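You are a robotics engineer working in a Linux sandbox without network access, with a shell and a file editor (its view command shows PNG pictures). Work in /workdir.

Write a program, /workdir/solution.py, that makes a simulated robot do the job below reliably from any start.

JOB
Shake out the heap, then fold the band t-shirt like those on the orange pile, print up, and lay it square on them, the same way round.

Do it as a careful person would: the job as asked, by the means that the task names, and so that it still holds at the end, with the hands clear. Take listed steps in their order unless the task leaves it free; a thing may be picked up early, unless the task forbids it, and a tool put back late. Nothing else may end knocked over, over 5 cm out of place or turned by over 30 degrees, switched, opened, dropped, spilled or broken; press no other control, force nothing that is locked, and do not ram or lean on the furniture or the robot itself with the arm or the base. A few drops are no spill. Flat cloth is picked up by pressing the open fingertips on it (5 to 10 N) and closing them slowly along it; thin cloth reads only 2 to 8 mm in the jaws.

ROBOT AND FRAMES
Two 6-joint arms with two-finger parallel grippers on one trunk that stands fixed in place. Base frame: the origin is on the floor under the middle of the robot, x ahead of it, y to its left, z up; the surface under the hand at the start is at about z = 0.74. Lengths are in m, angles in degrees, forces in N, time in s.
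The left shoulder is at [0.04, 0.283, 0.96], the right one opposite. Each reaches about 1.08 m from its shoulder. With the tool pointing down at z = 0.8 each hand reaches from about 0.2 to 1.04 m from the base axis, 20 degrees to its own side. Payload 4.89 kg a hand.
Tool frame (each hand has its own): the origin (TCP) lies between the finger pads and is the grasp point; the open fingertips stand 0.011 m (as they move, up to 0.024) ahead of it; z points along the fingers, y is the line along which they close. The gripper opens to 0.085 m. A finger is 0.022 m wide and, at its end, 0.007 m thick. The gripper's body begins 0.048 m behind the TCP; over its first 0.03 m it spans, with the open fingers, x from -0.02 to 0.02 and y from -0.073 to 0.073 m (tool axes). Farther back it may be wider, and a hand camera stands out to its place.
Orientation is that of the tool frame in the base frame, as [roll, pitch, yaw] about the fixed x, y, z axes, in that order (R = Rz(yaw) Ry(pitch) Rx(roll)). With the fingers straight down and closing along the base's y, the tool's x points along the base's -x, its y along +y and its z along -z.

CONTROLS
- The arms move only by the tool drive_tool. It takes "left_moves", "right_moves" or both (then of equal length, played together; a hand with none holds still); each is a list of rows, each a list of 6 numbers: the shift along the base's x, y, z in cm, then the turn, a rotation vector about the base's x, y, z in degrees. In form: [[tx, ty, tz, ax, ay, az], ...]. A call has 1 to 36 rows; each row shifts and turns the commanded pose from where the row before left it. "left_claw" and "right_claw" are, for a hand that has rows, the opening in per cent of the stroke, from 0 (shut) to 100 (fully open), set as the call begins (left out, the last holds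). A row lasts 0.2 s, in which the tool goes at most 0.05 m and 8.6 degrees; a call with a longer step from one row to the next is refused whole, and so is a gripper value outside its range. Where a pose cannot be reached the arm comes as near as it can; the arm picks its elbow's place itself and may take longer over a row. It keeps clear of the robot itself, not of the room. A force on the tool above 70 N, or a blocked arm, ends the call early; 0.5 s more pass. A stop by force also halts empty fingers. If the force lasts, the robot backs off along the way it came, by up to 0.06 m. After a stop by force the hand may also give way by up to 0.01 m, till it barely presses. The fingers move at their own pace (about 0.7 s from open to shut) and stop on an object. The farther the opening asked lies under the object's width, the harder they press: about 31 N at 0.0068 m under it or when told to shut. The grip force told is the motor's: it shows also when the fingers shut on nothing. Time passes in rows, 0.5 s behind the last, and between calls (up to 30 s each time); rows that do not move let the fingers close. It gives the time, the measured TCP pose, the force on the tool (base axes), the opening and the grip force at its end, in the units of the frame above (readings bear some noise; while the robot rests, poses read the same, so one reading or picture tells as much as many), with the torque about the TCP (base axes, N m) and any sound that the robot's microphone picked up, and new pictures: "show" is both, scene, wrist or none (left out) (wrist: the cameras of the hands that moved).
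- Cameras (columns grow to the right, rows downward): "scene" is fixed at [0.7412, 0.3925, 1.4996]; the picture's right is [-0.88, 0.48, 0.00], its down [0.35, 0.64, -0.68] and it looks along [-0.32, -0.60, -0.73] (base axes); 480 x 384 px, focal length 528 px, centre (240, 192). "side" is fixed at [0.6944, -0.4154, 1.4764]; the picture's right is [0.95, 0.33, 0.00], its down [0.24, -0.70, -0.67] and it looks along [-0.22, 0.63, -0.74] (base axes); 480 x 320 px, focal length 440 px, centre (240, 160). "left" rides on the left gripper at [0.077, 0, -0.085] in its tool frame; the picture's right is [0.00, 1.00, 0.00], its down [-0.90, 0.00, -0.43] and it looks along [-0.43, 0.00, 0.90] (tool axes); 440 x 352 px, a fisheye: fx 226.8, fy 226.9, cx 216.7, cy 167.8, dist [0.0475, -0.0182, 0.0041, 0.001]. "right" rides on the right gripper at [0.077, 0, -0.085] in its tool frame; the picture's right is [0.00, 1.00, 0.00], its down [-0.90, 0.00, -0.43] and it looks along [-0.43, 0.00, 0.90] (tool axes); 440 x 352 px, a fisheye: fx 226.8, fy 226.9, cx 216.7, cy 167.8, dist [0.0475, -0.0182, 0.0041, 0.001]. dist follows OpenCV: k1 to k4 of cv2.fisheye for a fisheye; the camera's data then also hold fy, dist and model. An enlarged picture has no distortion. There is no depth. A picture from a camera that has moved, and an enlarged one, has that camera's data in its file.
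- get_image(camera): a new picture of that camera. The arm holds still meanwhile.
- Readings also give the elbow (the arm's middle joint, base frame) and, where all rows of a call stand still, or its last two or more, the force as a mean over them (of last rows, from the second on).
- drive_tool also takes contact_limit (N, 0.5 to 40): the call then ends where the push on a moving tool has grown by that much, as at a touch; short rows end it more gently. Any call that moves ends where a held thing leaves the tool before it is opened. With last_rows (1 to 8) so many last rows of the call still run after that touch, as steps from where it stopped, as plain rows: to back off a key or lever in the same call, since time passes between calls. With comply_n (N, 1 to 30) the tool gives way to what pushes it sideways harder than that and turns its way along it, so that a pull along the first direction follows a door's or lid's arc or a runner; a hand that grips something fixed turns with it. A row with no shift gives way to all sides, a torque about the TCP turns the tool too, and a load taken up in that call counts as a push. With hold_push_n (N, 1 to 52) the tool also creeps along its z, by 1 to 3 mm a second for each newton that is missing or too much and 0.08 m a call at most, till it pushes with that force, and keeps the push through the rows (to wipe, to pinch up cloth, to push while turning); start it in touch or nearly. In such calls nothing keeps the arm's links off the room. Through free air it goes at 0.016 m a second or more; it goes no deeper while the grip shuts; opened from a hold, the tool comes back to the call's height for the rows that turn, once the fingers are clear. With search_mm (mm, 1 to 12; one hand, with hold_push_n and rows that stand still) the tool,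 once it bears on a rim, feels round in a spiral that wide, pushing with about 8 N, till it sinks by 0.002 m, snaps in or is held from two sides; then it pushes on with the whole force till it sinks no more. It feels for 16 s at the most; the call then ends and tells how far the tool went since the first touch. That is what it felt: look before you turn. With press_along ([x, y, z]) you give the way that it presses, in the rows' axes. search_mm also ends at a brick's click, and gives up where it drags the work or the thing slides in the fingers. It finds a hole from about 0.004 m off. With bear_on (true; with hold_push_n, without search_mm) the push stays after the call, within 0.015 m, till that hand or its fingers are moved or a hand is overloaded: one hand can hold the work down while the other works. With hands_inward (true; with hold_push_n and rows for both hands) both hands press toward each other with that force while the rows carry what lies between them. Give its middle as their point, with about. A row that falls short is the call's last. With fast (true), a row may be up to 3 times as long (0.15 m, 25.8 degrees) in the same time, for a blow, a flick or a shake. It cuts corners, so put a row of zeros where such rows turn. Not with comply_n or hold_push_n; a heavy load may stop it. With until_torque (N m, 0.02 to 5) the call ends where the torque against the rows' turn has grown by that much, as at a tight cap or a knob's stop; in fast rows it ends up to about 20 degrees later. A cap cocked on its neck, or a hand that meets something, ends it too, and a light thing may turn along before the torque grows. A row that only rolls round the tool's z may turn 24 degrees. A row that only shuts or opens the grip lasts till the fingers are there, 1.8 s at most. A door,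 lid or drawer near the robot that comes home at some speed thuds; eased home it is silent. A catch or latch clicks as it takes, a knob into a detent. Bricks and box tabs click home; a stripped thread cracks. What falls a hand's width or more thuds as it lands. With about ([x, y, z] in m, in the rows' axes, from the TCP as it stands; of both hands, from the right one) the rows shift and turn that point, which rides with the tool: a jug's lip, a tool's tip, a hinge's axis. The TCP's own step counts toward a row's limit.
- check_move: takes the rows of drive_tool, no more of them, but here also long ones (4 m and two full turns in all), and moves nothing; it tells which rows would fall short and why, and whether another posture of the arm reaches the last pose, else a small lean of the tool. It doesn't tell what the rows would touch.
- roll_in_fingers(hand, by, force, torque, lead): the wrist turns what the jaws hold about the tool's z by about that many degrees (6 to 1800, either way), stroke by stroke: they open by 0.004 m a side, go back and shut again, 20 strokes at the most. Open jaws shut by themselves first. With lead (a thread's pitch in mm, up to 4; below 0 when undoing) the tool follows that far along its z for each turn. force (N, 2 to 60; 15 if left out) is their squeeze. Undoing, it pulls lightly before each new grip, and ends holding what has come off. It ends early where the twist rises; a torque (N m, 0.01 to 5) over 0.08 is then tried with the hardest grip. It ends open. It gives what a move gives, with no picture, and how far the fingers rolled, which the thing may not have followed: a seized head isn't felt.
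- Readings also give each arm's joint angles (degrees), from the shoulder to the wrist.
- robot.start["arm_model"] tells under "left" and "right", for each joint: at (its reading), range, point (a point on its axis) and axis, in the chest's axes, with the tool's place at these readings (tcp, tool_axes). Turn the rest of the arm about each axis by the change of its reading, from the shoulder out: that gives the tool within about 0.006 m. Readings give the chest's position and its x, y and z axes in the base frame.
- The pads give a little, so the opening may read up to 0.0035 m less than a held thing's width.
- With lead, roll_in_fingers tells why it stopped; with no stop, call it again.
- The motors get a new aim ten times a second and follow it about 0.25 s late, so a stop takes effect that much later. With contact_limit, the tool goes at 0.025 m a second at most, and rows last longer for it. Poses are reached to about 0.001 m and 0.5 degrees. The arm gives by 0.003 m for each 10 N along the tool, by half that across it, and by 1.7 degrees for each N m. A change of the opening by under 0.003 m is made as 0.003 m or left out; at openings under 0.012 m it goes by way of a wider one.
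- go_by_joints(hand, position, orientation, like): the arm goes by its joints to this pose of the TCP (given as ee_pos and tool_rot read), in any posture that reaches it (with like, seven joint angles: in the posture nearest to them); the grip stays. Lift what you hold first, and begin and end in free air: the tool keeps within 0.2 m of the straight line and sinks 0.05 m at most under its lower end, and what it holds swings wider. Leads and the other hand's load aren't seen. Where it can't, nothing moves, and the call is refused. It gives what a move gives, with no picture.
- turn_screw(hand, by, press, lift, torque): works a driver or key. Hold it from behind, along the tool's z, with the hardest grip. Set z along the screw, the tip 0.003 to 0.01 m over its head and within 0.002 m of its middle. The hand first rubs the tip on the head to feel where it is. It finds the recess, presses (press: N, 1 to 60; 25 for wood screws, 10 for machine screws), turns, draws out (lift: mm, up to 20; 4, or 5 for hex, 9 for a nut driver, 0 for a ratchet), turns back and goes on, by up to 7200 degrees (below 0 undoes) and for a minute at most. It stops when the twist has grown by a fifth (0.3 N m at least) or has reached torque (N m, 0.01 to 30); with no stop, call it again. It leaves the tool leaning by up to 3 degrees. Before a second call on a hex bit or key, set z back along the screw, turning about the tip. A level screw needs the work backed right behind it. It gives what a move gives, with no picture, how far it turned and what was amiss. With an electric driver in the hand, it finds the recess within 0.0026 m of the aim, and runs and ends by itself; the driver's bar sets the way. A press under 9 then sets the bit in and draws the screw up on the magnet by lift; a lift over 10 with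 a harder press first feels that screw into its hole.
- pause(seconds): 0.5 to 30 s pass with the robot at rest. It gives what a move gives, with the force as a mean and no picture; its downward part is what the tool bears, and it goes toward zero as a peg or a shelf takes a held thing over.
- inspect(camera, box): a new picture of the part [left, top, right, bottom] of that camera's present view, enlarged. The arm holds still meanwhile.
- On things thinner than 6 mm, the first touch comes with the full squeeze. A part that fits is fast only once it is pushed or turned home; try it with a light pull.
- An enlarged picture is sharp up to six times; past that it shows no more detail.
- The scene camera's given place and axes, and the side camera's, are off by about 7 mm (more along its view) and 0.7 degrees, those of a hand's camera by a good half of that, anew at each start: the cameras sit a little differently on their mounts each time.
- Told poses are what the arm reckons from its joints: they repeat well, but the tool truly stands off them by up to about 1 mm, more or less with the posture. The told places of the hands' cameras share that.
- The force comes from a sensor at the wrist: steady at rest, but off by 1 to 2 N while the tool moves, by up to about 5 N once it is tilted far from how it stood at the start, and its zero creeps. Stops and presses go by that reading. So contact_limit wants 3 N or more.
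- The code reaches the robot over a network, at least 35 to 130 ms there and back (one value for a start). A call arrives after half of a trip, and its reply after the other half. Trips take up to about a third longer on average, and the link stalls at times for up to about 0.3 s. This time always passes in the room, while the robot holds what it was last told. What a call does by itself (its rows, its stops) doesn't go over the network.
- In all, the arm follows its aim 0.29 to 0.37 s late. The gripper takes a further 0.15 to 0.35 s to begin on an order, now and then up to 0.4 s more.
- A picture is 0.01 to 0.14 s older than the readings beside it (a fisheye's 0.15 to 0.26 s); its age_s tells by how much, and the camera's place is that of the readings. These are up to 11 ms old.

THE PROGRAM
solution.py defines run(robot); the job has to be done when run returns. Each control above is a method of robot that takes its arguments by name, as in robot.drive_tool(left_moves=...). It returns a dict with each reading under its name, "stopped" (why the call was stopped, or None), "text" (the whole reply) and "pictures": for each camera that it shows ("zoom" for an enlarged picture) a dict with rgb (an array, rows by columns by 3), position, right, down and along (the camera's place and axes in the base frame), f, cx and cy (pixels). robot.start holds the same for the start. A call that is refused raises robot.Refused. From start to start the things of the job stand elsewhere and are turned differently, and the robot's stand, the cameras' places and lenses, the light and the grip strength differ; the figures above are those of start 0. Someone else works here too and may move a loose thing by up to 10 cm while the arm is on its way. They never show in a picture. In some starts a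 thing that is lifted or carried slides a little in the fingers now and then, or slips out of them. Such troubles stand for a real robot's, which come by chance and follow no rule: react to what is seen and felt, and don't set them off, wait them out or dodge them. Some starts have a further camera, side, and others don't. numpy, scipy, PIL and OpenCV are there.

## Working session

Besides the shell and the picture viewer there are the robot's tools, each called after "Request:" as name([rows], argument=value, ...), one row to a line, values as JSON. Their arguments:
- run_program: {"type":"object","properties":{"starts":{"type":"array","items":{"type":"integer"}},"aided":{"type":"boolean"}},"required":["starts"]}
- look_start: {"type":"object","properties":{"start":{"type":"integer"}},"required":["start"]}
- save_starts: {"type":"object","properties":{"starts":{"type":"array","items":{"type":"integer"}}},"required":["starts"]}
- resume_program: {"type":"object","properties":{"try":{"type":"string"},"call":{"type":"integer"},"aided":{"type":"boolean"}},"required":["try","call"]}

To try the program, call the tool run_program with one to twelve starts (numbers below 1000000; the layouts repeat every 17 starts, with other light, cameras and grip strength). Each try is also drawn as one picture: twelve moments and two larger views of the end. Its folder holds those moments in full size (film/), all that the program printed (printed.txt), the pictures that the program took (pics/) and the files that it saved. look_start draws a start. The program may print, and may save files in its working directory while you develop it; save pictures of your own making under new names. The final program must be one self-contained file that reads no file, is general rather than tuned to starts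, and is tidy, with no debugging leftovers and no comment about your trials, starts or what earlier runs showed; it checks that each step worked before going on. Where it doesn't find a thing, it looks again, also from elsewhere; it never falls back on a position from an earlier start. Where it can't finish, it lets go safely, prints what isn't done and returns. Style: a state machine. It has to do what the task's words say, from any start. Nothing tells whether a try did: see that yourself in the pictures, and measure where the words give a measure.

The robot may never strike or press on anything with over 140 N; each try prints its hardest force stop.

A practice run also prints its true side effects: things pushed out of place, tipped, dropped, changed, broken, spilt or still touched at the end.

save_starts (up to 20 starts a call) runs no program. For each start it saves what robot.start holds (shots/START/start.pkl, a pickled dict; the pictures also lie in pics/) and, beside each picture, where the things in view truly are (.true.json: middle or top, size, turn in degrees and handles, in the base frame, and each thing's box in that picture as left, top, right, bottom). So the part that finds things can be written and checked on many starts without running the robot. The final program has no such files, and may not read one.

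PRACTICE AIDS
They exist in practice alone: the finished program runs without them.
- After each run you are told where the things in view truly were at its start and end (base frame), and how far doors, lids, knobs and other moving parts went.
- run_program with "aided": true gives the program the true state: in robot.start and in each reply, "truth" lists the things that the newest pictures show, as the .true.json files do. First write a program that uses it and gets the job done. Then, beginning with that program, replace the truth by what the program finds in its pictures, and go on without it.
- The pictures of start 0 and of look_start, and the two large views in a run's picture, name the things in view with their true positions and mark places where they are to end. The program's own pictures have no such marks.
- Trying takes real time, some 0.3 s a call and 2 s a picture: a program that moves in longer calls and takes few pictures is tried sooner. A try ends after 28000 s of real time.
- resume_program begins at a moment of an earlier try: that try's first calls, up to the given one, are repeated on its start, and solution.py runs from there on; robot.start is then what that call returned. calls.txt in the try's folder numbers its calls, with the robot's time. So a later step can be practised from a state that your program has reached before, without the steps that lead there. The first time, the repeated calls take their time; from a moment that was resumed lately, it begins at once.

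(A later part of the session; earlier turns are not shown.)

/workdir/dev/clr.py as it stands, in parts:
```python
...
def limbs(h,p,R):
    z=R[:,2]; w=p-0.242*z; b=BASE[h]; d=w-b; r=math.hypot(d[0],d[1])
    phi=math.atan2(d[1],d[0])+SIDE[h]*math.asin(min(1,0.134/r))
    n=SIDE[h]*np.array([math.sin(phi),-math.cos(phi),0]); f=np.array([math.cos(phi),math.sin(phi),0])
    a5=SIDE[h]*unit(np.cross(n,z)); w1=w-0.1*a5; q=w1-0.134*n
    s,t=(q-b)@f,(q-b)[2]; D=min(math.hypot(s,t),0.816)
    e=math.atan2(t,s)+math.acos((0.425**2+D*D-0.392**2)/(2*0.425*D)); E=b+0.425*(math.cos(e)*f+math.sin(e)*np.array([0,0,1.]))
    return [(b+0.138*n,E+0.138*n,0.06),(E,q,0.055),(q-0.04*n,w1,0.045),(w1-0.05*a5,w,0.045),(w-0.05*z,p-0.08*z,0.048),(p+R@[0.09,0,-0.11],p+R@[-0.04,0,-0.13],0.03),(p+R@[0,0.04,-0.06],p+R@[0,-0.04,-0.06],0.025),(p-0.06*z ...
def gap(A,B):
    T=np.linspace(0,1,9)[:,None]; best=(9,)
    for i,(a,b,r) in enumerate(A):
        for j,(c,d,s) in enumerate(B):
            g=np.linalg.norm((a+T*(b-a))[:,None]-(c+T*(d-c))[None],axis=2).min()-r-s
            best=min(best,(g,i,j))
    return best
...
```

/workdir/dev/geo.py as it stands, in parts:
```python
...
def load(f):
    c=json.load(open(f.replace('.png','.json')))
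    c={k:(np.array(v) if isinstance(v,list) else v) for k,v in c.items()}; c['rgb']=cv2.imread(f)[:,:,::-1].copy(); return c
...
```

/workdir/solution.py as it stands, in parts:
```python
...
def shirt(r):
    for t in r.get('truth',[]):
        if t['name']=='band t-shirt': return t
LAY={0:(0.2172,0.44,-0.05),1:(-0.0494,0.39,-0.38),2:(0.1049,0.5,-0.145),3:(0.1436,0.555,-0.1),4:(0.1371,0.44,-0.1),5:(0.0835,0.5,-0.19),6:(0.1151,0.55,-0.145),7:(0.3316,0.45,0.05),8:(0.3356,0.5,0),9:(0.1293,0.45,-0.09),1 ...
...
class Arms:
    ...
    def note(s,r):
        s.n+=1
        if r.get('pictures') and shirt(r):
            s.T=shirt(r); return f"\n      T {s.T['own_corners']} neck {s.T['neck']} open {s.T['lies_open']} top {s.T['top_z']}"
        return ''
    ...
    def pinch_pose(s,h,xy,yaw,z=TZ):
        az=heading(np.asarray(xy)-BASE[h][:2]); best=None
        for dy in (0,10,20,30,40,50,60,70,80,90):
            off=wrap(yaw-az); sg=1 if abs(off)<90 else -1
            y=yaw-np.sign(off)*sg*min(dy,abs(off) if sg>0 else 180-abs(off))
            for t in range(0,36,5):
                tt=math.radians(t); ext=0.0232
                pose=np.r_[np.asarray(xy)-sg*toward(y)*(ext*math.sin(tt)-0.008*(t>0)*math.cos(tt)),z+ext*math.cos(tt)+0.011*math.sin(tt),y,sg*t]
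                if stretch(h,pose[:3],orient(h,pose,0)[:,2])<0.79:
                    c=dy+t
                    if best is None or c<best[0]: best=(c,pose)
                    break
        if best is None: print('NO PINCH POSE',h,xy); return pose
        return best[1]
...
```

```bash
cd /workdir/dev; cat > lib2.py <<'E'
import time, math, pickle
import numpy as np, cv2
from scipy.spatial.transform import Rotation
HANDS=('left','right')
DOWN=np.diag([-1.,1,-1]); STILL=[0.]*6; TZ=0.74; TIP=0.0232; UP=np.array([0,0,1.])
LOG=open('log.txt','w')
def log(*a): print(*a,file=LOG,flush=True)
def rot(axis,deg): return Rotation.from_rotvec(np.asarray(axis,float)*math.radians(deg)).as_matrix()
def unit(v): v=np.asarray(v,float); return v/(np.linalg.norm(v)+1e-12)
def heading(v): return math.degrees(math.atan2(v[1],v[0]))
def toward(a): return np.array([math.cos(math.radians(a)),math.sin(math.radians(a))])
def wrap(a): return (a+180)%360-180
def perp(v): return np.array([-v[1],v[0]])
BASE={'left':np.array([0.06,0.42,0.96]),'right':np.array([0.06,-0.42,0.96])}
SIDE={'left':1,'right':-1}
def tcp(pose,R): return pose[:3]-TIP*R[:,2]+UP*(0.011*abs(R[2,0])+0.025*abs(R[2,1]))
def stretch(h,pose,R):
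    z=R[:,2]; w=tcp(pose,R)-0.242*z-BASE[h]; d=math.hypot(w[0],w[1])
    if d<0.14: return 0.
    phi=math.atan2(w[1],w[0])+SIDE[h]*math.asin(0.134/d)
    n=SIDE[h]*np.array([math.sin(phi),-math.cos(phi),0])
    return float(np.linalg.norm(w-0.134*n-0.1*SIDE[h]*unit(np.cross(n,z))))
def orient(h,pose,lean):
    R=rot([0,0,1],pose[3])@rot([0,1,0],-pose[4])@DOWN
    if lean:
        e=unit(pose[:2]-BASE[h][:2]); R=rot([e[1],-e[0],0],lean)@R
    return R
def lean_for(h,pose):
    best=(9,0)
    for lean in range(0,112,3):
        s=stretch(h,pose,orient(h,pose,lean))
        if s<0.798: return lean
        best=min(best,(s,lean))
    if best[0]>0.812: log('UNREACHABLE',h,np.round(pose,2),best)
    return best[1]
def shirt(r):
    for t in r.get('truth',[]):
        if t['name']=='band t-shirt': return t
LAY={0:(0.2172,0.44,-0.05),1:(-0.0494,0.39,-0.38),2:(0.1049,0.5,-0.145),3:(0.1436,0.555,-0.1),4:(0.1371,0.44,-0.1),5:(0.0835,0.5,-0.19),6:(0.1151,0.55,-0.145),7:(0.3316,0.45,0.05),8:(0.3356,0.5,0),9:(0.1293,0.45,-0.09),10:(0.4488,0.5,0.06),11:(0.1902,0.55,-0.05),12:(0.4494,0.5,0.1),13:(0.2977,0.45,0.06),14:(0.1028,0.5,-0.19),15:(0.2201,0.45,-0.09),16:(0.1841,0.64,-0.14)}
def which(robot):
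    y=robot.start['left_ee_pos'][1]
    return min(LAY,key=lambda k:abs(LAY[k][0]-y))
def project(c,P):
    d=P-np.asarray(c['position']); x=d@np.asarray(c['right']); y=d@np.asarray(c['down']); z=d@np.asarray(c['along'])
    if c.get('model')=='fisheye':
        r=np.hypot(x,y)+1e-9; t=np.arctan2(r,z); k=c['dist']; t2=t*t
        td=t*(1+t2*(k[0]+t2*(k[1]+t2*(k[2]+t2*k[3]))))
        return c['cx']+c['f']*td*x/r, c['cy']+c['fy']*td*y/r
    return c['cx']+c['f']*x/z, c['cy']+c['f']*y/z
RES=0.003
def outline(pic,centre,z=0.745,half=0.5):
    g=np.arange(-half,half,RES); X,Y=np.meshgrid(centre[0]+g,centre[1]+g)
    u,v=project(pic,np.dstack([X,Y,np.full_like(X,z)]))
    im=cv2.remap(np.asarray(pic['rgb']),u.astype('f'),v.astype('f'),cv2.INTER_LINEAR)
    L=np.log(cv2.GaussianBlur(im.astype('f'),(0,0),0.8)+6)
    m=np.uint8((L[...,0]-L[...,2]>0.62)&(L[...,1]-L[...,2]>0.25))
    m=cv2.morphologyEx(m,cv2.MORPH_OPEN,np.ones((3,3)))
    cs=[c for c in cv2.findContours(m,cv2.RETR_EXTERNAL,cv2.CHAIN_APPROX_NONE)[0] if cv2.contourArea(c)*RES**2>0.01]
    if not cs: return None
    c=max(cs,key=lambda c:cv2.pointPolygonTest(c,(half/RES,half/RES),True))
    return c[:,0,:]*RES-half+np.asarray(centre[:2])
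def extreme(P,d): return P[np.argmax(P@np.asarray(d,float))]
def box(P,d):
    (cx,cy),(w,h),ang=cv2.minAreaRect(np.float32(P*1000)); a=toward(ang)
    a=max([a,-a,perp(a),-perp(a)],key=lambda v:v@d)
    return np.array([cx,cy])/1000,a,np.ptp(P@a),np.ptp(P@perp(a))
class Arms:
    def __init__(s,robot):
        s.r=robot; s.last=robot.start; s.n=0; s.p={}; s.R={}; s.pose={}; s.lean={}; s.T=shirt(robot.start)
        for h in HANDS:
            s.sync(h); R=s.R[h]; z=R[:,2]; ax=np.cross(z,[0,0,-1]); a=math.degrees(math.acos(np.clip(-z[2],-1,1)))
            R0=rot(unit(ax),a)@R if a>0.01 else R
            s.pose[h]=np.r_[s.p[h]+TIP*z,heading(-R0[:,0]),0]; s.lean[h]=lean_for(h,s.pose[h])
    def sync(s,h):
        s.p[h]=np.array(s.last[h+'_ee_pos'],float); s.R[h]=Rotation.from_euler('xyz',s.last[h+'_tool_rot'],degrees=True).as_matrix()
    def note(s,r):
        s.n+=1
        if r.get('pictures') and shirt(r):
            s.T=shirt(r); return '\n      T '+str({a:b for a,b in s.T.items() if a not in ('name','box')})
        return ''
    def drive(s,tag,**kw):
        t=time.time(); c=s.last['clock']; r=s.r.drive_tool(**kw); s.last=r
        n=len(kw.get('left_moves') or kw.get('right_moves'))
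        o=f"[{s.n+1}] {tag} n{n} clk {r['clock']} (+{r['clock']-c:.1f}) real {time.time()-t:.0f}"+(f" STOP {r['stopped'][:150]}" if r['stopped'] else '')
        for h in HANDS:
            if h+'_moves' in kw: o+=f" | {h[0]} {r[h+'_ee_pos']} e{1000*np.linalg.norm(s.p[h]-r[h+'_ee_pos']):.0f} F{r[h+'_ft_force']} op {r[h+'_opening']} ff {r[h+'_finger_force']}"
        extra=[l for l in r['text'].split('\n') if not l.startswith(('clock','left_','right_','chest','stopped')) and 'joints allow' not in l]
        log(o,*extra,s.note(r))
        return r
    def move(s,tag='',speed=0.24,pre=0,post=0,press=False,**kw):
        paths={h:kw.pop(h) for h in HANDS if h in kw}
        fast=speed>0.245; step=speed*0.2; turn=24 if fast else 8.3
        rows={h:[STILL]*pre for h in paths}
        for i in range(max(len(v) for v in paths.values())):
            goal={}; lean={}; n=1
            for h,v in paths.items():
                g=s.pose[h].copy()
                if i<len(v): g[:len(v[i])]=v[i]
                goal[h]=g; lean[h]=lean_for(h,g)
                d=g-s.pose[h]
                n=max(n,math.ceil(np.linalg.norm(d[:3])/step-1e-6),math.ceil(np.linalg.norm([d[3],d[4],lean[h]-s.lean[h]])/turn))
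            for k in range(1,n+1):
                d={}
                for h in paths:
                    g=s.pose[h]+(goal[h]-s.pose[h])*k/n
                    R=orient(h,g,max(s.lean[h]+(lean[h]-s.lean[h])*k/n,lean_for(h,g))); p=tcp(g,R)
                    d[h]=np.r_[(p-s.p[h])*100,Rotation.from_matrix(R@s.R[h].T).as_rotvec(degrees=True)]
                    s.p[h]=p; s.R[h]=R
                m=max(math.ceil(max(np.linalg.norm(v[:3])/4.99,np.linalg.norm(v[3:])/8.55)/(3 if fast else 1)) for v in d.values()) or 1
                for h in paths: rows[h]+=[[round(float(x),4) for x in d[h]/m]]*m
            s.pose.update(goal); s.lean.update(lean)
        for h in paths: rows[h]+=[STILL]*post
        N=len(next(iter(rows.values())))
        if fast: kw['fast']=True
        for i in range(0,N,36):
            r=s.drive(tag,**{h+'_moves':rows[h][i:i+36] for h in paths},**{a:b for a,b in kw.items() if a!='show' or i+36>=N})
            if r['stopped']: break
        for h in paths:
            if r['stopped'] or (not press and np.linalg.norm(s.p[h]-r[h+'_ee_pos'])>0.002):
                s.sync(h); s.pose[h][:3]+=s.p[h]-tcp(s.pose[h],s.R[h])
        return r
    def pic(s,c):
        r=s.r.get_image(camera=c); log(f'[{s.n+1}] pic',c,s.note(r)); return r['pictures'][c]
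    def zoom(s,c,box):
        r=s.r.inspect(camera=c,box=box); s.note(r); log(f'[{s.n}] zoom',c); return r['pictures']['zoom']
    def pinch_pose(s,h,xy,yaw,tilt=0,z=TZ):
        az=heading(np.asarray(xy)-BASE[h][:2]); best=None
        for dy in range(0,91,10):
            off=wrap(yaw-az); sg=1 if abs(off)<90 else -1
            y=yaw-np.sign(off)*sg*min(dy,abs(off) if sg>0 else 180-abs(off))
            for t in range(0,36-abs(tilt),5):
                pose=np.r_[xy,z,y,sg*t+tilt]
                if stretch(h,pose,orient(h,pose,0))<0.797:
                    c=dy+t
                    if best is None or c<best[0]: best=(c,pose)
                    break
        if best is None: log('NO PINCH POSE',h,xy); return pose
        return best[1]
    def pinch(s,spots,claw=55,others={},z=TZ,hover=0.07,show='wrist'):
        P={h:s.pinch_pose(h,*v,z=z) for h,v in spots.items()}; log('  pinch',{h:np.round(v,3).tolist() for h,v in P.items()})
        up=np.array([0,0,1.,0,0])
        s.move('over',speed=0.55,**{h:[P[h]+hover*up] for h in P},**others,**{h+'_claw':claw for h in P},show=show)
        for h in P: s.sync(h)
        s.move('down',press=True,**{h:[P[h]+0.02*up,P[h]+0.005*up,P[h]] for h in P})
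        return s.drive('close',**{h+'_moves':[STILL] for h in P},**{h+'_claw':0 for h in P},show=show)
    def open(s,*hands,claw=55,show='none'):
        return s.drive('open',**{h+'_moves':[STILL] for h in hands},**{h+'_claw':claw for h in hands},show=show)
E
cat > e4.py <<'E'
VAR={0:('across','two','H','across'),4:('along','two','L','across'),13:('across','hem','H','across'),9:('along','one','H','along'),
     15:('across','two','L','along'),7:('along','two','H','along'),2:('across','two','H','across'),5:('along','two','L','across'),
     8:('across','hem','H','along'),10:('along','two','H','across'),12:('across','one','L','across'),3:('along','two','H','across')}
def run(robot):
    A=Arms(robot); k=which(robot); _,X,Y=LAY[k]; var=VAR[k]; print(k,var); log(k,var)
    C=lambda j: np.array(A.T['own_corners'][j][:2])
    r=A.move('survey',speed=0.55,left=[[0.55,Y+0.5,1.28,0,-10]],right=[[0.6,Y-0.05,1.28,0,-10]],show='wrist')
    pc,pa,pl,pw=box(outline(r['pictures']['left'],[X,Y+0.6],0.775,0.35),[1,0]); log('pile',pc,heading(pa),pl,pw)
    d=unit(np.array(A.T['centre'][:2])-C(2))
    A.pinch({'left':(C(2)+0.015*d,heading(d))},others={'right':[[0.5,-0.55,1.15,60,0]]},show='none')
    p=A.pose['left']; hx=X+0.13; hy=-0.06
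    A.move('lift',speed=0.45,left=[[p[0],p[1],1.0],[hx,hy,1.55,-45]],post=1,left_claw=0)
    A.move('tail',speed=0.4,left=[[hx+0.03,hy+0.12,1.47],[X+0.28,hy+0.62,1.15,-90]],right=[[0.5,-0.5,1.15],[hx,hy+0.02,1.12,90,-10]],show='wrist')
    d=unit(A.pose['left'][:2]-C(0))
    A.pinch({'right':(C(0)+0.018*d,heading(d))})
    p=A.pose['right']; q=A.pose['left']; yc=Y+0.12; x=X+0.10
    A.move('diag',speed=0.4,left=[[q[0],q[1],1.2],[x,yc+0.36,1.28,-90,0]],right=[[p[0],p[1],0.9],[x,yc-0.36,1.28,90,0]],right_claw=0)
    A.move('stretch',left=[[x,yc+0.40]],right=[[x,yc-0.40]],contact_limit=4,show='wrist')
    yl=A.pose['left'][1]; yr=A.pose['right'][1]; log('span',yl-yr); yl-=0.005; yr+=0.005
    A.move('lay diag',speed=0.35,left=[[x-0.05,yl,1.2],[x+0.2,yl,1.0],[x+0.26,yl-0.07,0.82]],right=[[x-0.05,yr,1.2],[x+0.22,yr,0.96],[x+0.33,yr+0.05,0.78]])
    A.open('left'); p=A.pose['left']
    r=A.move('look',speed=0.55,left=[[p[0],p[1]+0.04,0.95],[X+0.15,yc+0.03,1.15,-20,-5]],show='wrist',left_claw=100)
    nk=np.array(A.T['neck'][:2]); d=unit(C(3)-nk); n=-perp(d); P=outline(r['pictures']['left'],np.array(A.T['centre']))
    m=nk+0.135*d; sel=P[(abs((P-m)@d)<0.004)&((P-m)@n>0)&((P-m)@n<0.1)]
    off=float(np.min((sel-m)@n)) if len(sel) else 0.053; log('shoulder edge',off)
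    g=m+(off-0.017)*n
    A.pinch({'left':(g,heading(d)+55)})
    # side hang
    p=A.pose['left']; q=A.pose['right']; yc=Y+0.0; x=X+0.05; zl=1.29; zr=1.37
    A.move('side',speed=0.4,left=[[p[0],p[1]+0.05,0.95],[x,yc+0.255,zl,-90,0]],right=[[q[0]-0.05,q[1]-0.0,0.97],[x,yc-0.255,zr,90,0]],left_claw=0)
    A.move('stretch',left=[[x,yc+0.32]],right=[[x,yc-0.32]],contact_limit=3.5,show='both')
    yl=A.pose['left'][1]; yr=A.pose['right'][1]; log('span',yl-yr); yl-=0.003; yr+=0.003
    sh=[(0.1,0.0),(-0.05,0.0),(0.1,0.0),(-0.05,0),(-0.24,0.0)]
    A.move('shake',speed=0.65,left=[[x+a,yl,zl+b] for a,b in sh],right=[[x+a,yr,zr+b] for a,b in sh],post=2,show='both')
    xf=X+0.38
    A.move('lay',speed=0.3,left=[[X-0.16,yl,1.25],[xf-0.04,yl,0.80],[xf,yl,0.76],[xf,yl,0.755],[xf,yl,0.75]],
           right=[[X-0.16,yr,1.33],[xf-0.04,yr,0.88],[xf+0.012,yr,0.83],[xf-0.045,yr,0.80],[xf-0.075,yr,0.757]],show='wrist')
    def look(x,y,*hands):
        A.open(*hands); p=A.pose['left']; q=A.pose['right']
        r=A.move('look',speed=0.55,left=[[p[0],p[1]+0.02,0.88],[x,y+0.42,1.25,0,0]],right=[[q[0],q[1]-0.02,0.88],[x,y,1.28,0,0]],left_claw=100,right_claw=100,show='both')
        A.zoom('right',[70,10,370,230])
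        return outline(r['pictures']['right'],np.array(A.T['centre']))
    P=look(X+0.1,Y+0.0,*HANDS)
    hN=extreme(P,[-1,-1]); hF=extreme(P,[1,-1]); sF=extreme(P,[1,0.6]); cT=extreme(P,[-1,0.1]); a=unit(sF-hF); n=perp(a)
    log('flat',hN,hF,sF,cT,heading(a))
    g={'left':cT-0.018*n-0.035*a,'right':hN-0.016*n+0.018*a}; rr={h:(g[h]-hF)@n-0.27 for h in g}; log('r',rr)
    yaw={'left':heading(-a),'right':heading(a)} if var[0]=='across' else {'left':heading(-n)-10,'right':heading(-n)+35}
    A.pinch({h:(g[h],yaw[h]) for h in g})
    drag=0.05; path={}
    for h in g:
        o=g[h]+drag*n; R=rr[h]; path[h]=[np.r_[g[h]+0.01*n,0.755],np.r_[o,0.76]]
        for th in (35,65,90,115,145,180):
            t=math.radians(th); path[h].append(np.r_[o-n*(R-0.003)*(1-math.cos(t)),0.757+0.8*R*math.sin(t)])
    A.move('fold2',speed=0.3,**path,left_claw=0,right_claw=0,show='wrist')
    P=look(X+0.12,Y+0.0,*HANDS)
    c,a,L,W=box(P,[0,1]); n=perp(a); top=np.max(P@a); log('strip',c,heading(a),L,W)
    line=top-0.345; e=1 if var[1]!='hem' else -1
    if var[1]=='one':
        mid=P[abs((P-c)@n)<0.01]; g={'left':extreme(mid,a)-0.016*a}; far='left'; near=None; shift=0.0
        g['left']=g['left']; spots={'left':(g['left'],heading(-n))}; others={'right':[[0.45,-0.62,1.1,0,0]]}
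    else:
        gN=extreme(P,e*0.6*a+n)-0.025*n-e*0.010*a; gF=extreme(P,e*0.6*a-n)+0.025*n-e*0.010*a
        if e<0: gN+=0.006*a; gF+=0.006*a
        def worst(far,sh):
            near=HANDS[1-HANDS.index(far)]
            return max(max(np.linalg.norm(q-BASE[h][:2]) for q in (p,p+a*(2*(line-p@a)+e*sh))) for h,p in ((far,gF),(near,gN)))
        _,far,shift=min((max(worst(f,sh),1.0)+0.1*sh+0.01*worst(f,sh),f,sh) for f in HANDS for sh in (0,0.03,0.06,0.09)); near=HANDS[1-HANDS.index(far)]
        log('far',far,'shift',shift,'worst',worst(far,shift))
        g={far:gF,near:gN}; spots={far:(gF,heading(-n),0),near:(gN,heading(-n),25)}; others={}
    def swap(spots):
        P={h:A.pinch_pose(h,*v) for h,v in spots.items()}
        A.move('near',speed=0.55,**{h:[np.r_[P[h][0],P[h][1]+SIDE[h]*0.13,0.95,P[h][3:]]] for h in P})
    if len(spots)==2: swap(spots)
    A.pinch(spots,others=others,z=TZ+0.001)
    path={}
    for h in g:
        R=abs(g[h]@a-line); o=g[h]+e*shift*a; ang=[heading(-n),25 if h==near else 0]
        path[h]=[np.r_[g[h],0.76]]+([np.r_[o,0.80]] if shift else [])
        for th in (30,60,90,120,150,168,180):
            t=math.radians(th); path[h].append(np.r_[o-e*a*(R-0.006)*(1-math.cos(t)),0.765+0.8*R*math.sin(t),ang])
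    A.move('fold3',speed=0.3,**path,**{h+'_claw':0 for h in g},show='wrist')
    A.open(*g)
    A.move('away',speed=0.4,**{h:[A.pose[h][:3]+np.r_[-0.02*e*a,0.02],A.pose[h][:3]+np.r_[-0.02*e*a,0.13]] for h in g})
    yc=Y-0.15*e
    r=A.move('look',speed=0.55,left=[[X+0.1,yc+0.45,1.2,0,0]],right=[[X+0.12,yc,1.2,0,0]],left_claw=100,right_claw=100,show='both')
    A.zoom('right',[120,30,320,210])
    P=outline(r['pictures']['right'],np.array(A.T['centre']),0.755)
    c,a,L,W=box(P,[0,-e]); n=perp(a); log('pack',c,heading(a),L,W)
    inset=0.018 if var[3]=='across' else 0.02
    g=c-a*(L/2-inset); ya=0 if var[3]=='across' else -90
    y0=heading(e*a)+90+ya
    A.pinch({'left':(g,y0)},z=TZ+0.003,claw=65,others={'right':[[0.45,-0.62,1.1,0,0]]})
    y0=A.pose['left'][3]; y1=heading(pa)+90+ya; end=pc-pa*(pl/2-inset); top=0.779; tl=0 if var[3]=='across' else 30
    at=lambda s,h,t=0: np.r_[end+s*pa,top+h,y1,t]
    if var[2]=='H':
        A.move('raise',speed=0.3,left=[np.r_[g,0.77],np.r_[g+0.1*a,0.92],np.r_[g+0.17*a,1.16]],left_claw=0,post=1,show='both')
        A.move('carry',speed=0.3,left=[at(0.46,0.38)],post=2,show='both')
        A.move('lay',speed=0.24,left=[at(0.43,0.33),at(0.04,0.035,tl),at(0,0.012,tl)],show='both')
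    else:
        s0=0.5; via=np.r_[end+0.58*pa-0.16*perp(pa),top+0.17,(y0+y1)/2,0]
        A.move('raise',speed=0.3,left=[np.r_[g,0.77],np.r_[g-0.05*a,0.9],via,at(0.52,0.17)],left_claw=0,post=1,show='both')
        A.move('lay',speed=0.24,left=[at(0.2,0.14),at(0.04,0.035,tl),at(0,0.012,tl)],show='both')
    A.open('left',claw=65); p=A.pose['left']
    r=A.move('look',speed=0.5,left=[np.r_[p[:2]-0.015*pa,p[2]+0.03],np.r_[p[:2]-0.015*pa,0.95],[pc[0]+0.02,pc[1],1.2,0,-5]],left_claw=100,show='both')
    A.zoom('left',[110,20,330,220])
    c,a,L,W=box(outline(r['pictures']['left'],pc,0.785),pa); print('final',np.round(c-pc,3),round(wrap(heading(a)-heading(pa))),round(L,3),round(W,3),'pile',round(pl,3),round(pw,3),'clock',r['clock'])
E
cat > mock.py <<'E'
"""Kinematic stand-in for the robot: checks row limits, arm gaps and heights."""
import pickle, json, sys, numpy as np
from scipy.spatial.transform import Rotation
from clr import limbs,gap
class Mock:
    class Refused(Exception): pass
    def __init__(s,k):
        s.start=pickle.load(open(f'/workdir/shots/{k}/start.pkl','rb')); s.start['truth']=json.load(open(f'/workdir/shots/{k}/pics/000_right.true.json'))['things']
        s.st=dict(s.start); s.st['text']=''
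    def drive_tool(s,**kw):
        s.st=dict(s.st); n={len(kw[h+'_moves']) for h in ('left','right') if h+'_moves' in kw}; assert len(n)==1; n=n.pop(); assert 1<=n<=36
        p={h:np.array(s.st[h+'_ee_pos'],float) for h in ('left','right')}; R={h:Rotation.from_euler('xyz',s.st[h+'_tool_rot'],degrees=True) for h in p}
        f=3 if kw.get('fast') else 1; worst=(9,); low=9
        for j in range(n):
            for h in p:
                if h+'_moves' not in kw: assert h+'_claw' not in kw; continue
                r=kw[h+'_moves'][j]; assert np.linalg.norm(r[:3])<=5*f and np.linalg.norm(r[3:])<=8.6*f,r
                p[h]=p[h]+np.array(r[:3])/100*(0.5 if 'contact_limit' in kw else 1); R[h]=Rotation.from_rotvec(r[3:],degrees=True)*R[h]
                low=min(low,(p[h]+R[h].apply([0.115,0,-0.09]))[2])
            worst=min(worst,gap(*[limbs(h,p[h],R[h].as_matrix()) for h in p]))
        for h in p: s.st[h+'_ee_pos']=[round(float(x),4) for x in p[h]]; s.st[h+'_tool_rot']=list(R[h].as_euler('xyz',degrees=True))
        s.st['clock']=round(s.st['clock']+0.2*n+0.75,1); s.st['pictures']=s.start['pictures'] if kw.get('show','none')!='none' else {}
        s.st['text']=(f'GAP {worst[0]:.3f} {worst[1:]}' if worst[0]<0.04 else '')+(f' LOW {low:.3f}' if low<0.78 else '')
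        return s.st
    def get_image(s,camera): return dict(s.st,pictures={camera:s.start['pictures'][camera]},truth=[])
    def inspect(s,camera,box): return dict(s.st,pictures={'zoom':s.start['pictures']['scene']},truth=[])
    def pause(s,seconds): return s.st
E
cat > m4.py <<'E'
import sys,numpy as np
from mock import Mock
for k in map(int,sys.argv[1:]):
    g={}; exec(open('/workdir/solution.py').read(),g); _,X,Y=g['LAY'][k]
    def poly(pts):
        pts=np.array(pts,float)+[X,Y]; return np.vstack([np.linspace(a,b,60) for a,b in zip(pts,np.roll(pts,-1,0))])
    seq=[poly([(-.17,.47),(.18,.47),(.18,.74),(-.17,.74)]),poly([(.09,0),(.09,.3),(.4,.4),(.4,-.2)]),
      poly([(.38,.29),(.315,.33),(.175,.33),(-.1,.16),(-.03,.05),(.015,.1),(.015,-.3),(.38,-.3)]),
      poly([(.33,.29),(.265,.33),(.125,.33),(.06,.29),(.06,-.3),(.33,-.3)]),
      poly([(.33,0),(.06,0),(.06,-.35),(.33,-.35)]) if g['VAR'][k][1]!='hem' else poly([(.33,0),(.06,0),(.06,.35),(.33,.35)]),poly([(-.17,.47),(.18,.47),(.18,.74),(-.17,.74)])]
    it=iter(seq); g['outline']=lambda *a: next(it)
    m=Mock(k); T=m.start['truth'][[t['name'] for t in m.start['truth']].index('band t-shirt')]
    T['own_corners'][0]=[X+.2,Y+.05,0]; T['own_corners'][3]=[X+.116,Y,0]; T['neck']=[X+.16,Y+.35,0]
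    g['run'](m); g['LOG'].close()
    for l in open('log.txt'):
        if any(w in l for w in ('GAP','LOW','UNREACH','NO PINCH','far ')): print('   ',l[:28].strip(),'...',l[-45:].strip())
E
cat lib2.py e4.py > ../solution.py; python3 m4.py 0 4 13 9 15 7 2 5 8 10 12 3
```

```text
0 ('across', 'two', 'H', 'across')
final [0. 0.] 0 0.35 0.27 pile 0.35 0.27 clock 87.0
    far right shift 0 worst 0.94 ... far right shift 0 worst 0.9443119188064927
    [38] away n3 clk 66.8 (+1.4) ... 0.0, 0.0] op 0.0853 ff 0.2 GAP 0.020 (4, 1)
4 ('along', 'two', 'L', 'across')
final [0. 0.] 0 0.35 0.27 pile 0.35 0.27 clock 83.6
    far right shift 0 worst 0.95 ... far right shift 0 worst 0.9513805757949864
    [36] fold3 n19 clk 64.4 (+4. ... 0.0, 0.0] op 0.0851 ff 0.0 GAP 0.028 (4, 1)
    [38] away n3 clk 66.8 (+1.4) ... 0.0, 0.0] op 0.0851 ff 0.0 GAP 0.026 (4, 1)
13 ('across', 'hem', 'H', 'across')
final [0. 0.] 0 0.35 0.27 pile 0.35 0.27 clock 86.4
    far left shift 0 worst 0.947 ... far left shift 0 worst 0.9475025065929904
    [38] away n3 clk 67.5 (+1.3) ... 0.0, 0.0] op 0.0851 ff 0.1 GAP 0.037 (1, 4)
9 ('along', 'one', 'H', 'along')
final [0. 0.] 0 0.35 0.27 pile 0.35 0.27 clock 86.2
15 ('across', 'two', 'L', 'along')
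final [0. 0.] 0 0.35 0.27 pile 0.35 0.27 clock 84.2
    far right shift 0 worst 0.94 ... far right shift 0 worst 0.9476418099683022
    [36] fold3 n19 clk 64.4 (+4. ... 0.0, 0.0] op 0.0852 ff 0.1 GAP 0.030 (4, 1)
    [38] away n3 clk 66.8 (+1.4) ... 0.0, 0.0] op 0.0852 ff 0.1 GAP 0.029 (4, 1)
7 ('along', 'two', 'H', 'along')
final [0. 0.] 0 0.35 0.27 pile 0.35 0.27 clock 87.0
    far left shift 0 worst 0.972 ... far left shift 0 worst 0.9723296766015115
2 ('across', 'two', 'H', 'across')
final [0. 0.] 0 0.35 0.27 pile 0.35 0.27 clock 87.0
    far right shift 0.03 worst 0 ... ar right shift 0.03 worst 0.9948115399411085
    [36] fold3 n19 clk 64.4 (+4. ... 0.0, 0.0] op 0.0853 ff 0.0 GAP 0.024 (4, 1)
    [38] away n3 clk 66.8 (+1.4) ... 0.0, 0.0] op 0.0853 ff 0.0 GAP 0.028 (4, 0)
5 ('along', 'two', 'L', 'across')
final [0. 0.] 0 0.35 0.27 pile 0.35 0.27 clock 83.6
    far right shift 0.09 worst 0 ... ar right shift 0.09 worst 0.9821023368264632
    [36] fold3 n20 clk 64.7 (+4. ... 0.0, 0.0] op 0.0851 ff 0.0 GAP 0.016 (4, 1)
    [38] away n3 clk 67.0 (+1.3) ... 0.0, 0.0] op 0.0851 ff 0.0 GAP 0.035 (4, 0)
8 ('across', 'hem', 'H', 'along')
final [0. 0.] 0 0.35 0.27 pile 0.35 0.27 clock 86.2
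    far right shift 0.03 worst 0 ... ar right shift 0.03 worst 0.9847644388380402
10 ('along', 'two', 'H', 'across')
final [0. 0.] 0 0.35 0.27 pile 0.35 0.27 clock 87.2
    far left shift 0 worst 1.001 ... far left shift 0 worst 1.001960578066822
    [36] fold3 n19 clk 64.4 (+4. ... 0.0, 0.0] op 0.0851 ff 0.1 GAP 0.036 (0, 4)
12 ('across', 'one', 'L', 'across')
final [0. 0.] 0 0.35 0.27 pile 0.35 0.27 clock 83.2
3 ('along', 'two', 'H', 'across')
final [0. 0.] 0 0.35 0.27 pile 0.35 0.27 clock 87.0
    far right shift 0.03 worst 1 ... far right shift 0.03 worst 1.0
    [33] over n2 clk 57.4 (+1.1) ... .0, 0.0] op 0.0853 ff 0.0 GAP -0.019 (5, 2)
    [34] down n4 clk 58.9 (+1.5) ... p 0.0853 ff 0.0 GAP -0.019 (5, 2) LOW 0.774
    [35] close n1 clk 59.9 (+1.0 ... p 0.0853 ff 0.0 GAP -0.019 (5, 2) LOW 0.774
    [36] fold3 n19 clk 64.4 (+4. ... .0, 0.0] op 0.0853 ff 0.0 GAP -0.019 (5, 2)
    [38] away n3 clk 66.8 (+1.4) ... 0.0, 0.0] op 0.0853 ff 0.0 GAP 0.016 (4, 0)
```

Request:
run_program(starts=[0,4,13,9,15,7,2,5,8,10,12,3], aided=true)

```text
start 0: the program ran to its end; ended at 111 s after 49 calls; force stops 0; side effects: none; picture: runs/005_start0/film.png
truly, at the start (base frame, m): band t-shirt middle [0.707, -0.049, 0.784], its own corners (two of the hem, then the upper outer ends) [[0.708, 0.045, 0.744], [0.725, -0.061, 0.742], [0.587, 0.043, 0.752], [0.773, 0.013, 0.741]], the middle of its top edge [0.665, -0.156, 0.744], 12% lying open
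truly, at the end (base frame, m): band t-shirt middle [0.511, 0.589, 0.795], its own corners (two of the hem, then the upper outer ends) [[0.667, 0.595, 0.801], [0.589, 0.465, 0.78], [0.613, 0.44, 0.793], [0.721, 0.674, 0.748]], the middle of its top edge [0.634, 0.546, 0.796], 26% lying open
0 ('across', 'two', 'H', 'across')
final [ 0.017 -0.   ] 2 0.373 0.3 pile 0.349 0.272 clock 111.2

start 4: the program ran to its end; ended at 111 s after 48 calls; force stops 0; side effects: none; picture: runs/005_start4/film.png
truly, at the start (base frame, m): band t-shirt middle [0.692, -0.106, 0.784], its own corners (two of the hem, then the upper outer ends) [[0.708, -0.013, 0.744], [0.708, -0.121, 0.742], [0.587, 0.003, 0.752], [0.767, -0.055, 0.741]], the middle of its top edge [0.634, -0.206, 0.744], 12% lying open
truly, at the end (base frame, m): band t-shirt middle [0.443, 0.529, 0.796], its own corners (two of the hem, then the upper outer ends) [[0.603, 0.544, 0.798], [0.607, 0.452, 0.794], [0.449, 0.422, 0.792], [0.385, 0.515, 0.805]], the middle of its top edge [0.614, 0.523, 0.802], 23% lying open
4 ('along', 'two', 'L', 'across')
final [ 0.005 -0.003] -2 0.349 0.275 pile 0.35 0.274 clock 110.8

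start 13: the program ran to its end; ended at 116 s after 49 calls; force stops 0; side effects: none; picture: runs/005_start13/film.png
truly, at the start (base frame, m): band t-shirt middle [0.681, 0.043, 0.784], its own corners (two of the hem, then the upper outer ends) [[0.677, 0.137, 0.744], [0.7, 0.032, 0.742], [0.556, 0.129, 0.752], [0.744, 0.109, 0.741]], the middle of its top edge [0.644, -0.066, 0.744], 12% lying open
truly, at the end (base frame, m): band t-shirt middle [0.651, 0.551, 0.77], its own corners (two of the hem, then the upper outer ends) [[0.604, 0.769, 0.781], [0.461, 0.707, 0.781], [0.735, 0.424, 0.752], [0.663, 0.48, 0.758]], the middle of its top edge [0.667, 0.487, 0.742], 31% lying open
13 ('across', 'hem', 'H', 'across')
final [ 0.076 -0.096] -3 0.496 0.453 pile 0.354 0.276 clock 116.0

start 9: the program ran to its end; ended at 118 s after 48 calls; force stops 1, the hardest at 70 N; side effects: none; picture: runs/005_start9/film.png
truly, at the start (base frame, m): band t-shirt middle [0.705, -0.084, 0.784], its own corners (two of the hem, then the upper outer ends) [[0.687, 0.008, 0.744], [0.725, -0.093, 0.742], [0.569, -0.017, 0.752], [0.758, -0.01, 0.741]], the middle of its top edge [0.684, -0.197, 0.744], 12% lying open
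truly, at the end (base frame, m): band t-shirt middle [0.61, 0.616, 0.794], its own corners (two of the hem, then the upper outer ends) [[0.784, 0.734, 0.75], [0.727, 0.61, 0.787], [0.678, 0.551, 0.803], [0.827, 0.658, 0.741]], the middle of its top edge [0.587, 0.61, 0.78], 21% lying open; folded band t-shirt middle [0.476, 0.565, 0.769], turned -72.0 degrees; folded band t-shirt middle [0.487, 0.572, 0.749], turned -75.0 degrees
9 ('along', 'one', 'H', 'along')
final [0.15  0.014] -11 0.669 0.314 pile 0.352 0.278 clock 117.6

start 15: the program ran to its end; ended at 116 s after 48 calls; force stops 0; side effects: none; picture: runs/005_start15/film.png
truly, at the start (base frame, m): band t-shirt middle [0.693, -0.076, 0.784], its own corners (two of the hem, then the upper outer ends) [[0.648, 0.007, 0.744], [0.715, -0.078, 0.742], [0.543, -0.054, 0.752], [0.721, 0.011, 0.741]], the middle of its top edge [0.709, -0.19, 0.744], 12% lying open
truly, at the end (base frame, m): band t-shirt middle [0.555, 0.58, 0.805], its own corners (two of the hem, then the upper outer ends) [[0.696, 0.566, 0.788], [0.693, 0.555, 0.745], [0.614, 0.55, 0.807], [0.539, 0.547, 0.84]], the middle of its top edge [0.714, 0.532, 0.79], 17% lying open; folded band t-shirt middle [0.479, 0.574, 0.769], turned -72.0 degrees; folded band t-shirt middle [0.49, 0.581, 0.749], turned -74.0 degrees
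15 ('across', 'two', 'L', 'along')
final [-0.002 -0.001] 1 0.362 0.26 pile 0.354 0.28 clock 116.0

start 7: the program ran to its end; ended at 118 s after 49 calls; force stops 0; side effects: none; picture: runs/005_start7/film.png
truly, at the start (base frame, m): band t-shirt middle [0.706, 0.147, 0.784], its own corners (two of the hem, then the upper outer ends) [[0.686, 0.239, 0.744], [0.727, 0.139, 0.742], [0.568, 0.21, 0.752], [0.757, 0.223, 0.741]], the middle of its top edge [0.689, 0.033, 0.744], 12% lying open
truly, at the end (base frame, m): band t-shirt middle [0.474, 0.704, 0.803], its own corners (two of the hem, then the upper outer ends) [[0.664, 0.633, 0.784], [0.633, 0.672, 0.795], [0.493, 0.668, 0.805], [0.486, 0.69, 0.826]], the middle of its top edge [0.609, 0.659, 0.81], 18% lying open
7 ('along', 'two', 'H', 'along')
final [ 0.013 -0.007] 0 0.383 0.274 pile 0.357 0.279 clock 117.5

start 2: the program ran to its end; ended at 118 s after 49 calls; force stops 0; side effects: none; picture: runs/005_start2/film.png
truly, at the start (base frame, m): band t-shirt middle [0.713, -0.058, 0.784], its own corners (two of the hem, then the upper outer ends) [[0.668, 0.024, 0.744], [0.735, -0.06, 0.742], [0.563, -0.037, 0.752], [0.74, 0.029, 0.741]], the middle of its top edge [0.729, -0.172, 0.744], 12% lying open
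truly, at the end (base frame, m): band t-shirt middle [0.519, 0.51, 0.798], its own corners (two of the hem, then the upper outer ends) [[0.66, 0.518, 0.789], [0.678, 0.483, 0.796], [0.699, 0.453, 0.768], [0.638, 0.624, 0.796]], the middle of its top edge [0.632, 0.534, 0.804], 22% lying open
2 ('across', 'two', 'H', 'across')
final [0.022 0.001] -1 0.384 0.288 pile 0.35 0.273 clock 117.4

start 5: the program ran to its end; ended at 115 s after 48 calls; force stops 0; side effects: none; picture: runs/005_start5/film.png
truly, at the start (base frame, m): band t-shirt middle [0.719, -0.175, 0.784], its own corners (two of the hem, then the upper outer ends) [[0.701, -0.082, 0.744], [0.739, -0.183, 0.742], [0.583, -0.107, 0.752], [0.771, -0.1, 0.741]], the middle of its top edge [0.698, -0.288, 0.744], 12% lying open; folded band t-shirt middle [0.49, 0.363, 0.769], turned -98.0 degrees; folded band t-shirt middle [0.506, 0.363, 0.749], turned -101.0 degrees
truly, at the end (base frame, m): band t-shirt middle [0.461, 0.369, 0.796], its own corners (two of the hem, then the upper outer ends) [[0.621, 0.347, 0.796], [0.569, 0.305, 0.788], [0.471, 0.263, 0.789], [0.405, 0.382, 0.797]], the middle of its top edge [0.629, 0.311, 0.79], 23% lying open
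5 ('along', 'two', 'L', 'across')
final [-0.007 -0.   ] -1 0.356 0.272 pile 0.354 0.278 clock 115.0

start 8: the program ran to its end; ended at 122 s after 49 calls; force stops 0; side effects: none; picture: runs/005_start8/film.png
truly, at the start (base frame, m): band t-shirt middle [0.696, 0.008, 0.784], its own corners (two of the hem, then the upper outer ends) [[0.677, 0.1, 0.744], [0.716, -0.001, 0.742], [0.559, 0.073, 0.752], [0.747, 0.083, 0.741]], the middle of its top edge [0.676, -0.106, 0.744], 12% lying open; folded band t-shirt middle [0.501, 0.667, 0.769], turned -94.0 degrees
truly, at the end (base frame, m): band t-shirt middle [0.493, 0.665, 0.805], its own corners (two of the hem, then the upper outer ends) [[0.667, 0.712, 0.789], [0.657, 0.569, 0.791], [0.508, 0.709, 0.806], [0.669, 0.679, 0.792]], the middle of its top edge [0.602, 0.633, 0.811], 19% lying open
8 ('across', 'hem', 'H', 'along')
final [ 0.007 -0.007] 0 0.369 0.276 pile 0.358 0.282 clock 122.3

start 10: the program ran to its end; ended at 126 s after 49 calls; force stops 0; side effects: none; picture: runs/005_start10/film.png
truly, at the start (base frame, m): band t-shirt middle [0.727, 0.054, 0.784], its own corners (two of the hem, then the upper outer ends) [[0.718, 0.147, 0.744], [0.747, 0.043, 0.742], [0.598, 0.132, 0.752], [0.786, 0.123, 0.741]], the middle of its top edge [0.697, -0.057, 0.744], 12% lying open; folded band t-shirt middle [0.531, 0.651, 0.769], turned -74.0 degrees; folded band t-shirt middle [0.543, 0.66, 0.749], turned -76.0 degrees
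truly, at the end (base frame, m): band t-shirt middle [0.551, 0.645, 0.799], its own corners (two of the hem, then the upper outer ends) [[0.695, 0.731, 0.799], [0.716, 0.645, 0.79], [0.747, 0.555, 0.752], [0.634, 0.708, 0.811]], the middle of its top edge [0.669, 0.653, 0.797], 24% lying open
10 ('along', 'two', 'H', 'across')
final [ 0.009 -0.009] -1 0.355 0.295 pile 0.35 0.276 clock 126.2

start 12: the program ran to its end; ended at 120 s after 47 calls; force stops 1, the hardest at 70 N; side effects: tee pile was pushed out of place; picture: runs/005_start12/film.png
truly, at the start (base frame, m): band t-shirt middle [0.727, 0.117, 0.784], its own corners (two of the hem, then the upper outer ends) [[0.735, 0.211, 0.744], [0.744, 0.103, 0.742], [0.614, 0.219, 0.752], [0.798, 0.174, 0.741]], the middle of its top edge [0.676, 0.014, 0.744], 12% lying open; folded band t-shirt middle [0.457, 0.669, 0.769], turned -94.0 degrees; folded band t-shirt middle [0.473, 0.668, 0.749], turned -96.0 degrees
truly, at the end (base frame, m): band t-shirt middle [0.509, 0.565, 0.776], its own corners (two of the hem, then the upper outer ends) [[0.536, 0.288, 0.742], [0.53, 0.335, 0.742], [0.418, 0.72, 0.78], [0.463, 0.615, 0.818]], the middle of its top edge [0.459, 0.78, 0.781], 29% lying open
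12 ('across', 'one', 'L', 'across')
final [-0.037 -0.108] 12 0.445 0.519 pile 0.355 0.281 clock 119.7

start 3: the program ran to its end; ended at 118 s after 49 calls; force stops 0; side effects: none; picture: runs/005_start3/film.png
truly, at the start (base frame, m): band t-shirt middle [0.765, -0.018, 0.784], its own corners (two of the hem, then the upper outer ends) [[0.722, 0.067, 0.744], [0.787, -0.02, 0.742], [0.616, 0.009, 0.752], [0.795, 0.068, 0.741]], the middle of its top edge [0.777, -0.132, 0.744], 12% lying open; folded band t-shirt middle [0.548, 0.495, 0.769], turned -77.0 degrees
truly, at the end (base frame, m): band t-shirt middle [0.572, 0.505, 0.799], its own corners (two of the hem, then the upper outer ends) [[0.706, 0.594, 0.787], [0.661, 0.507, 0.788], [0.75, 0.425, 0.76], [0.669, 0.555, 0.802]], the middle of its top edge [0.684, 0.553, 0.781], 24% lying open
3 ('along', 'two', 'H', 'across')
final [ 0.023 -0.007] -2 0.39 0.285 pile 0.357 0.283 clock 117.5
```

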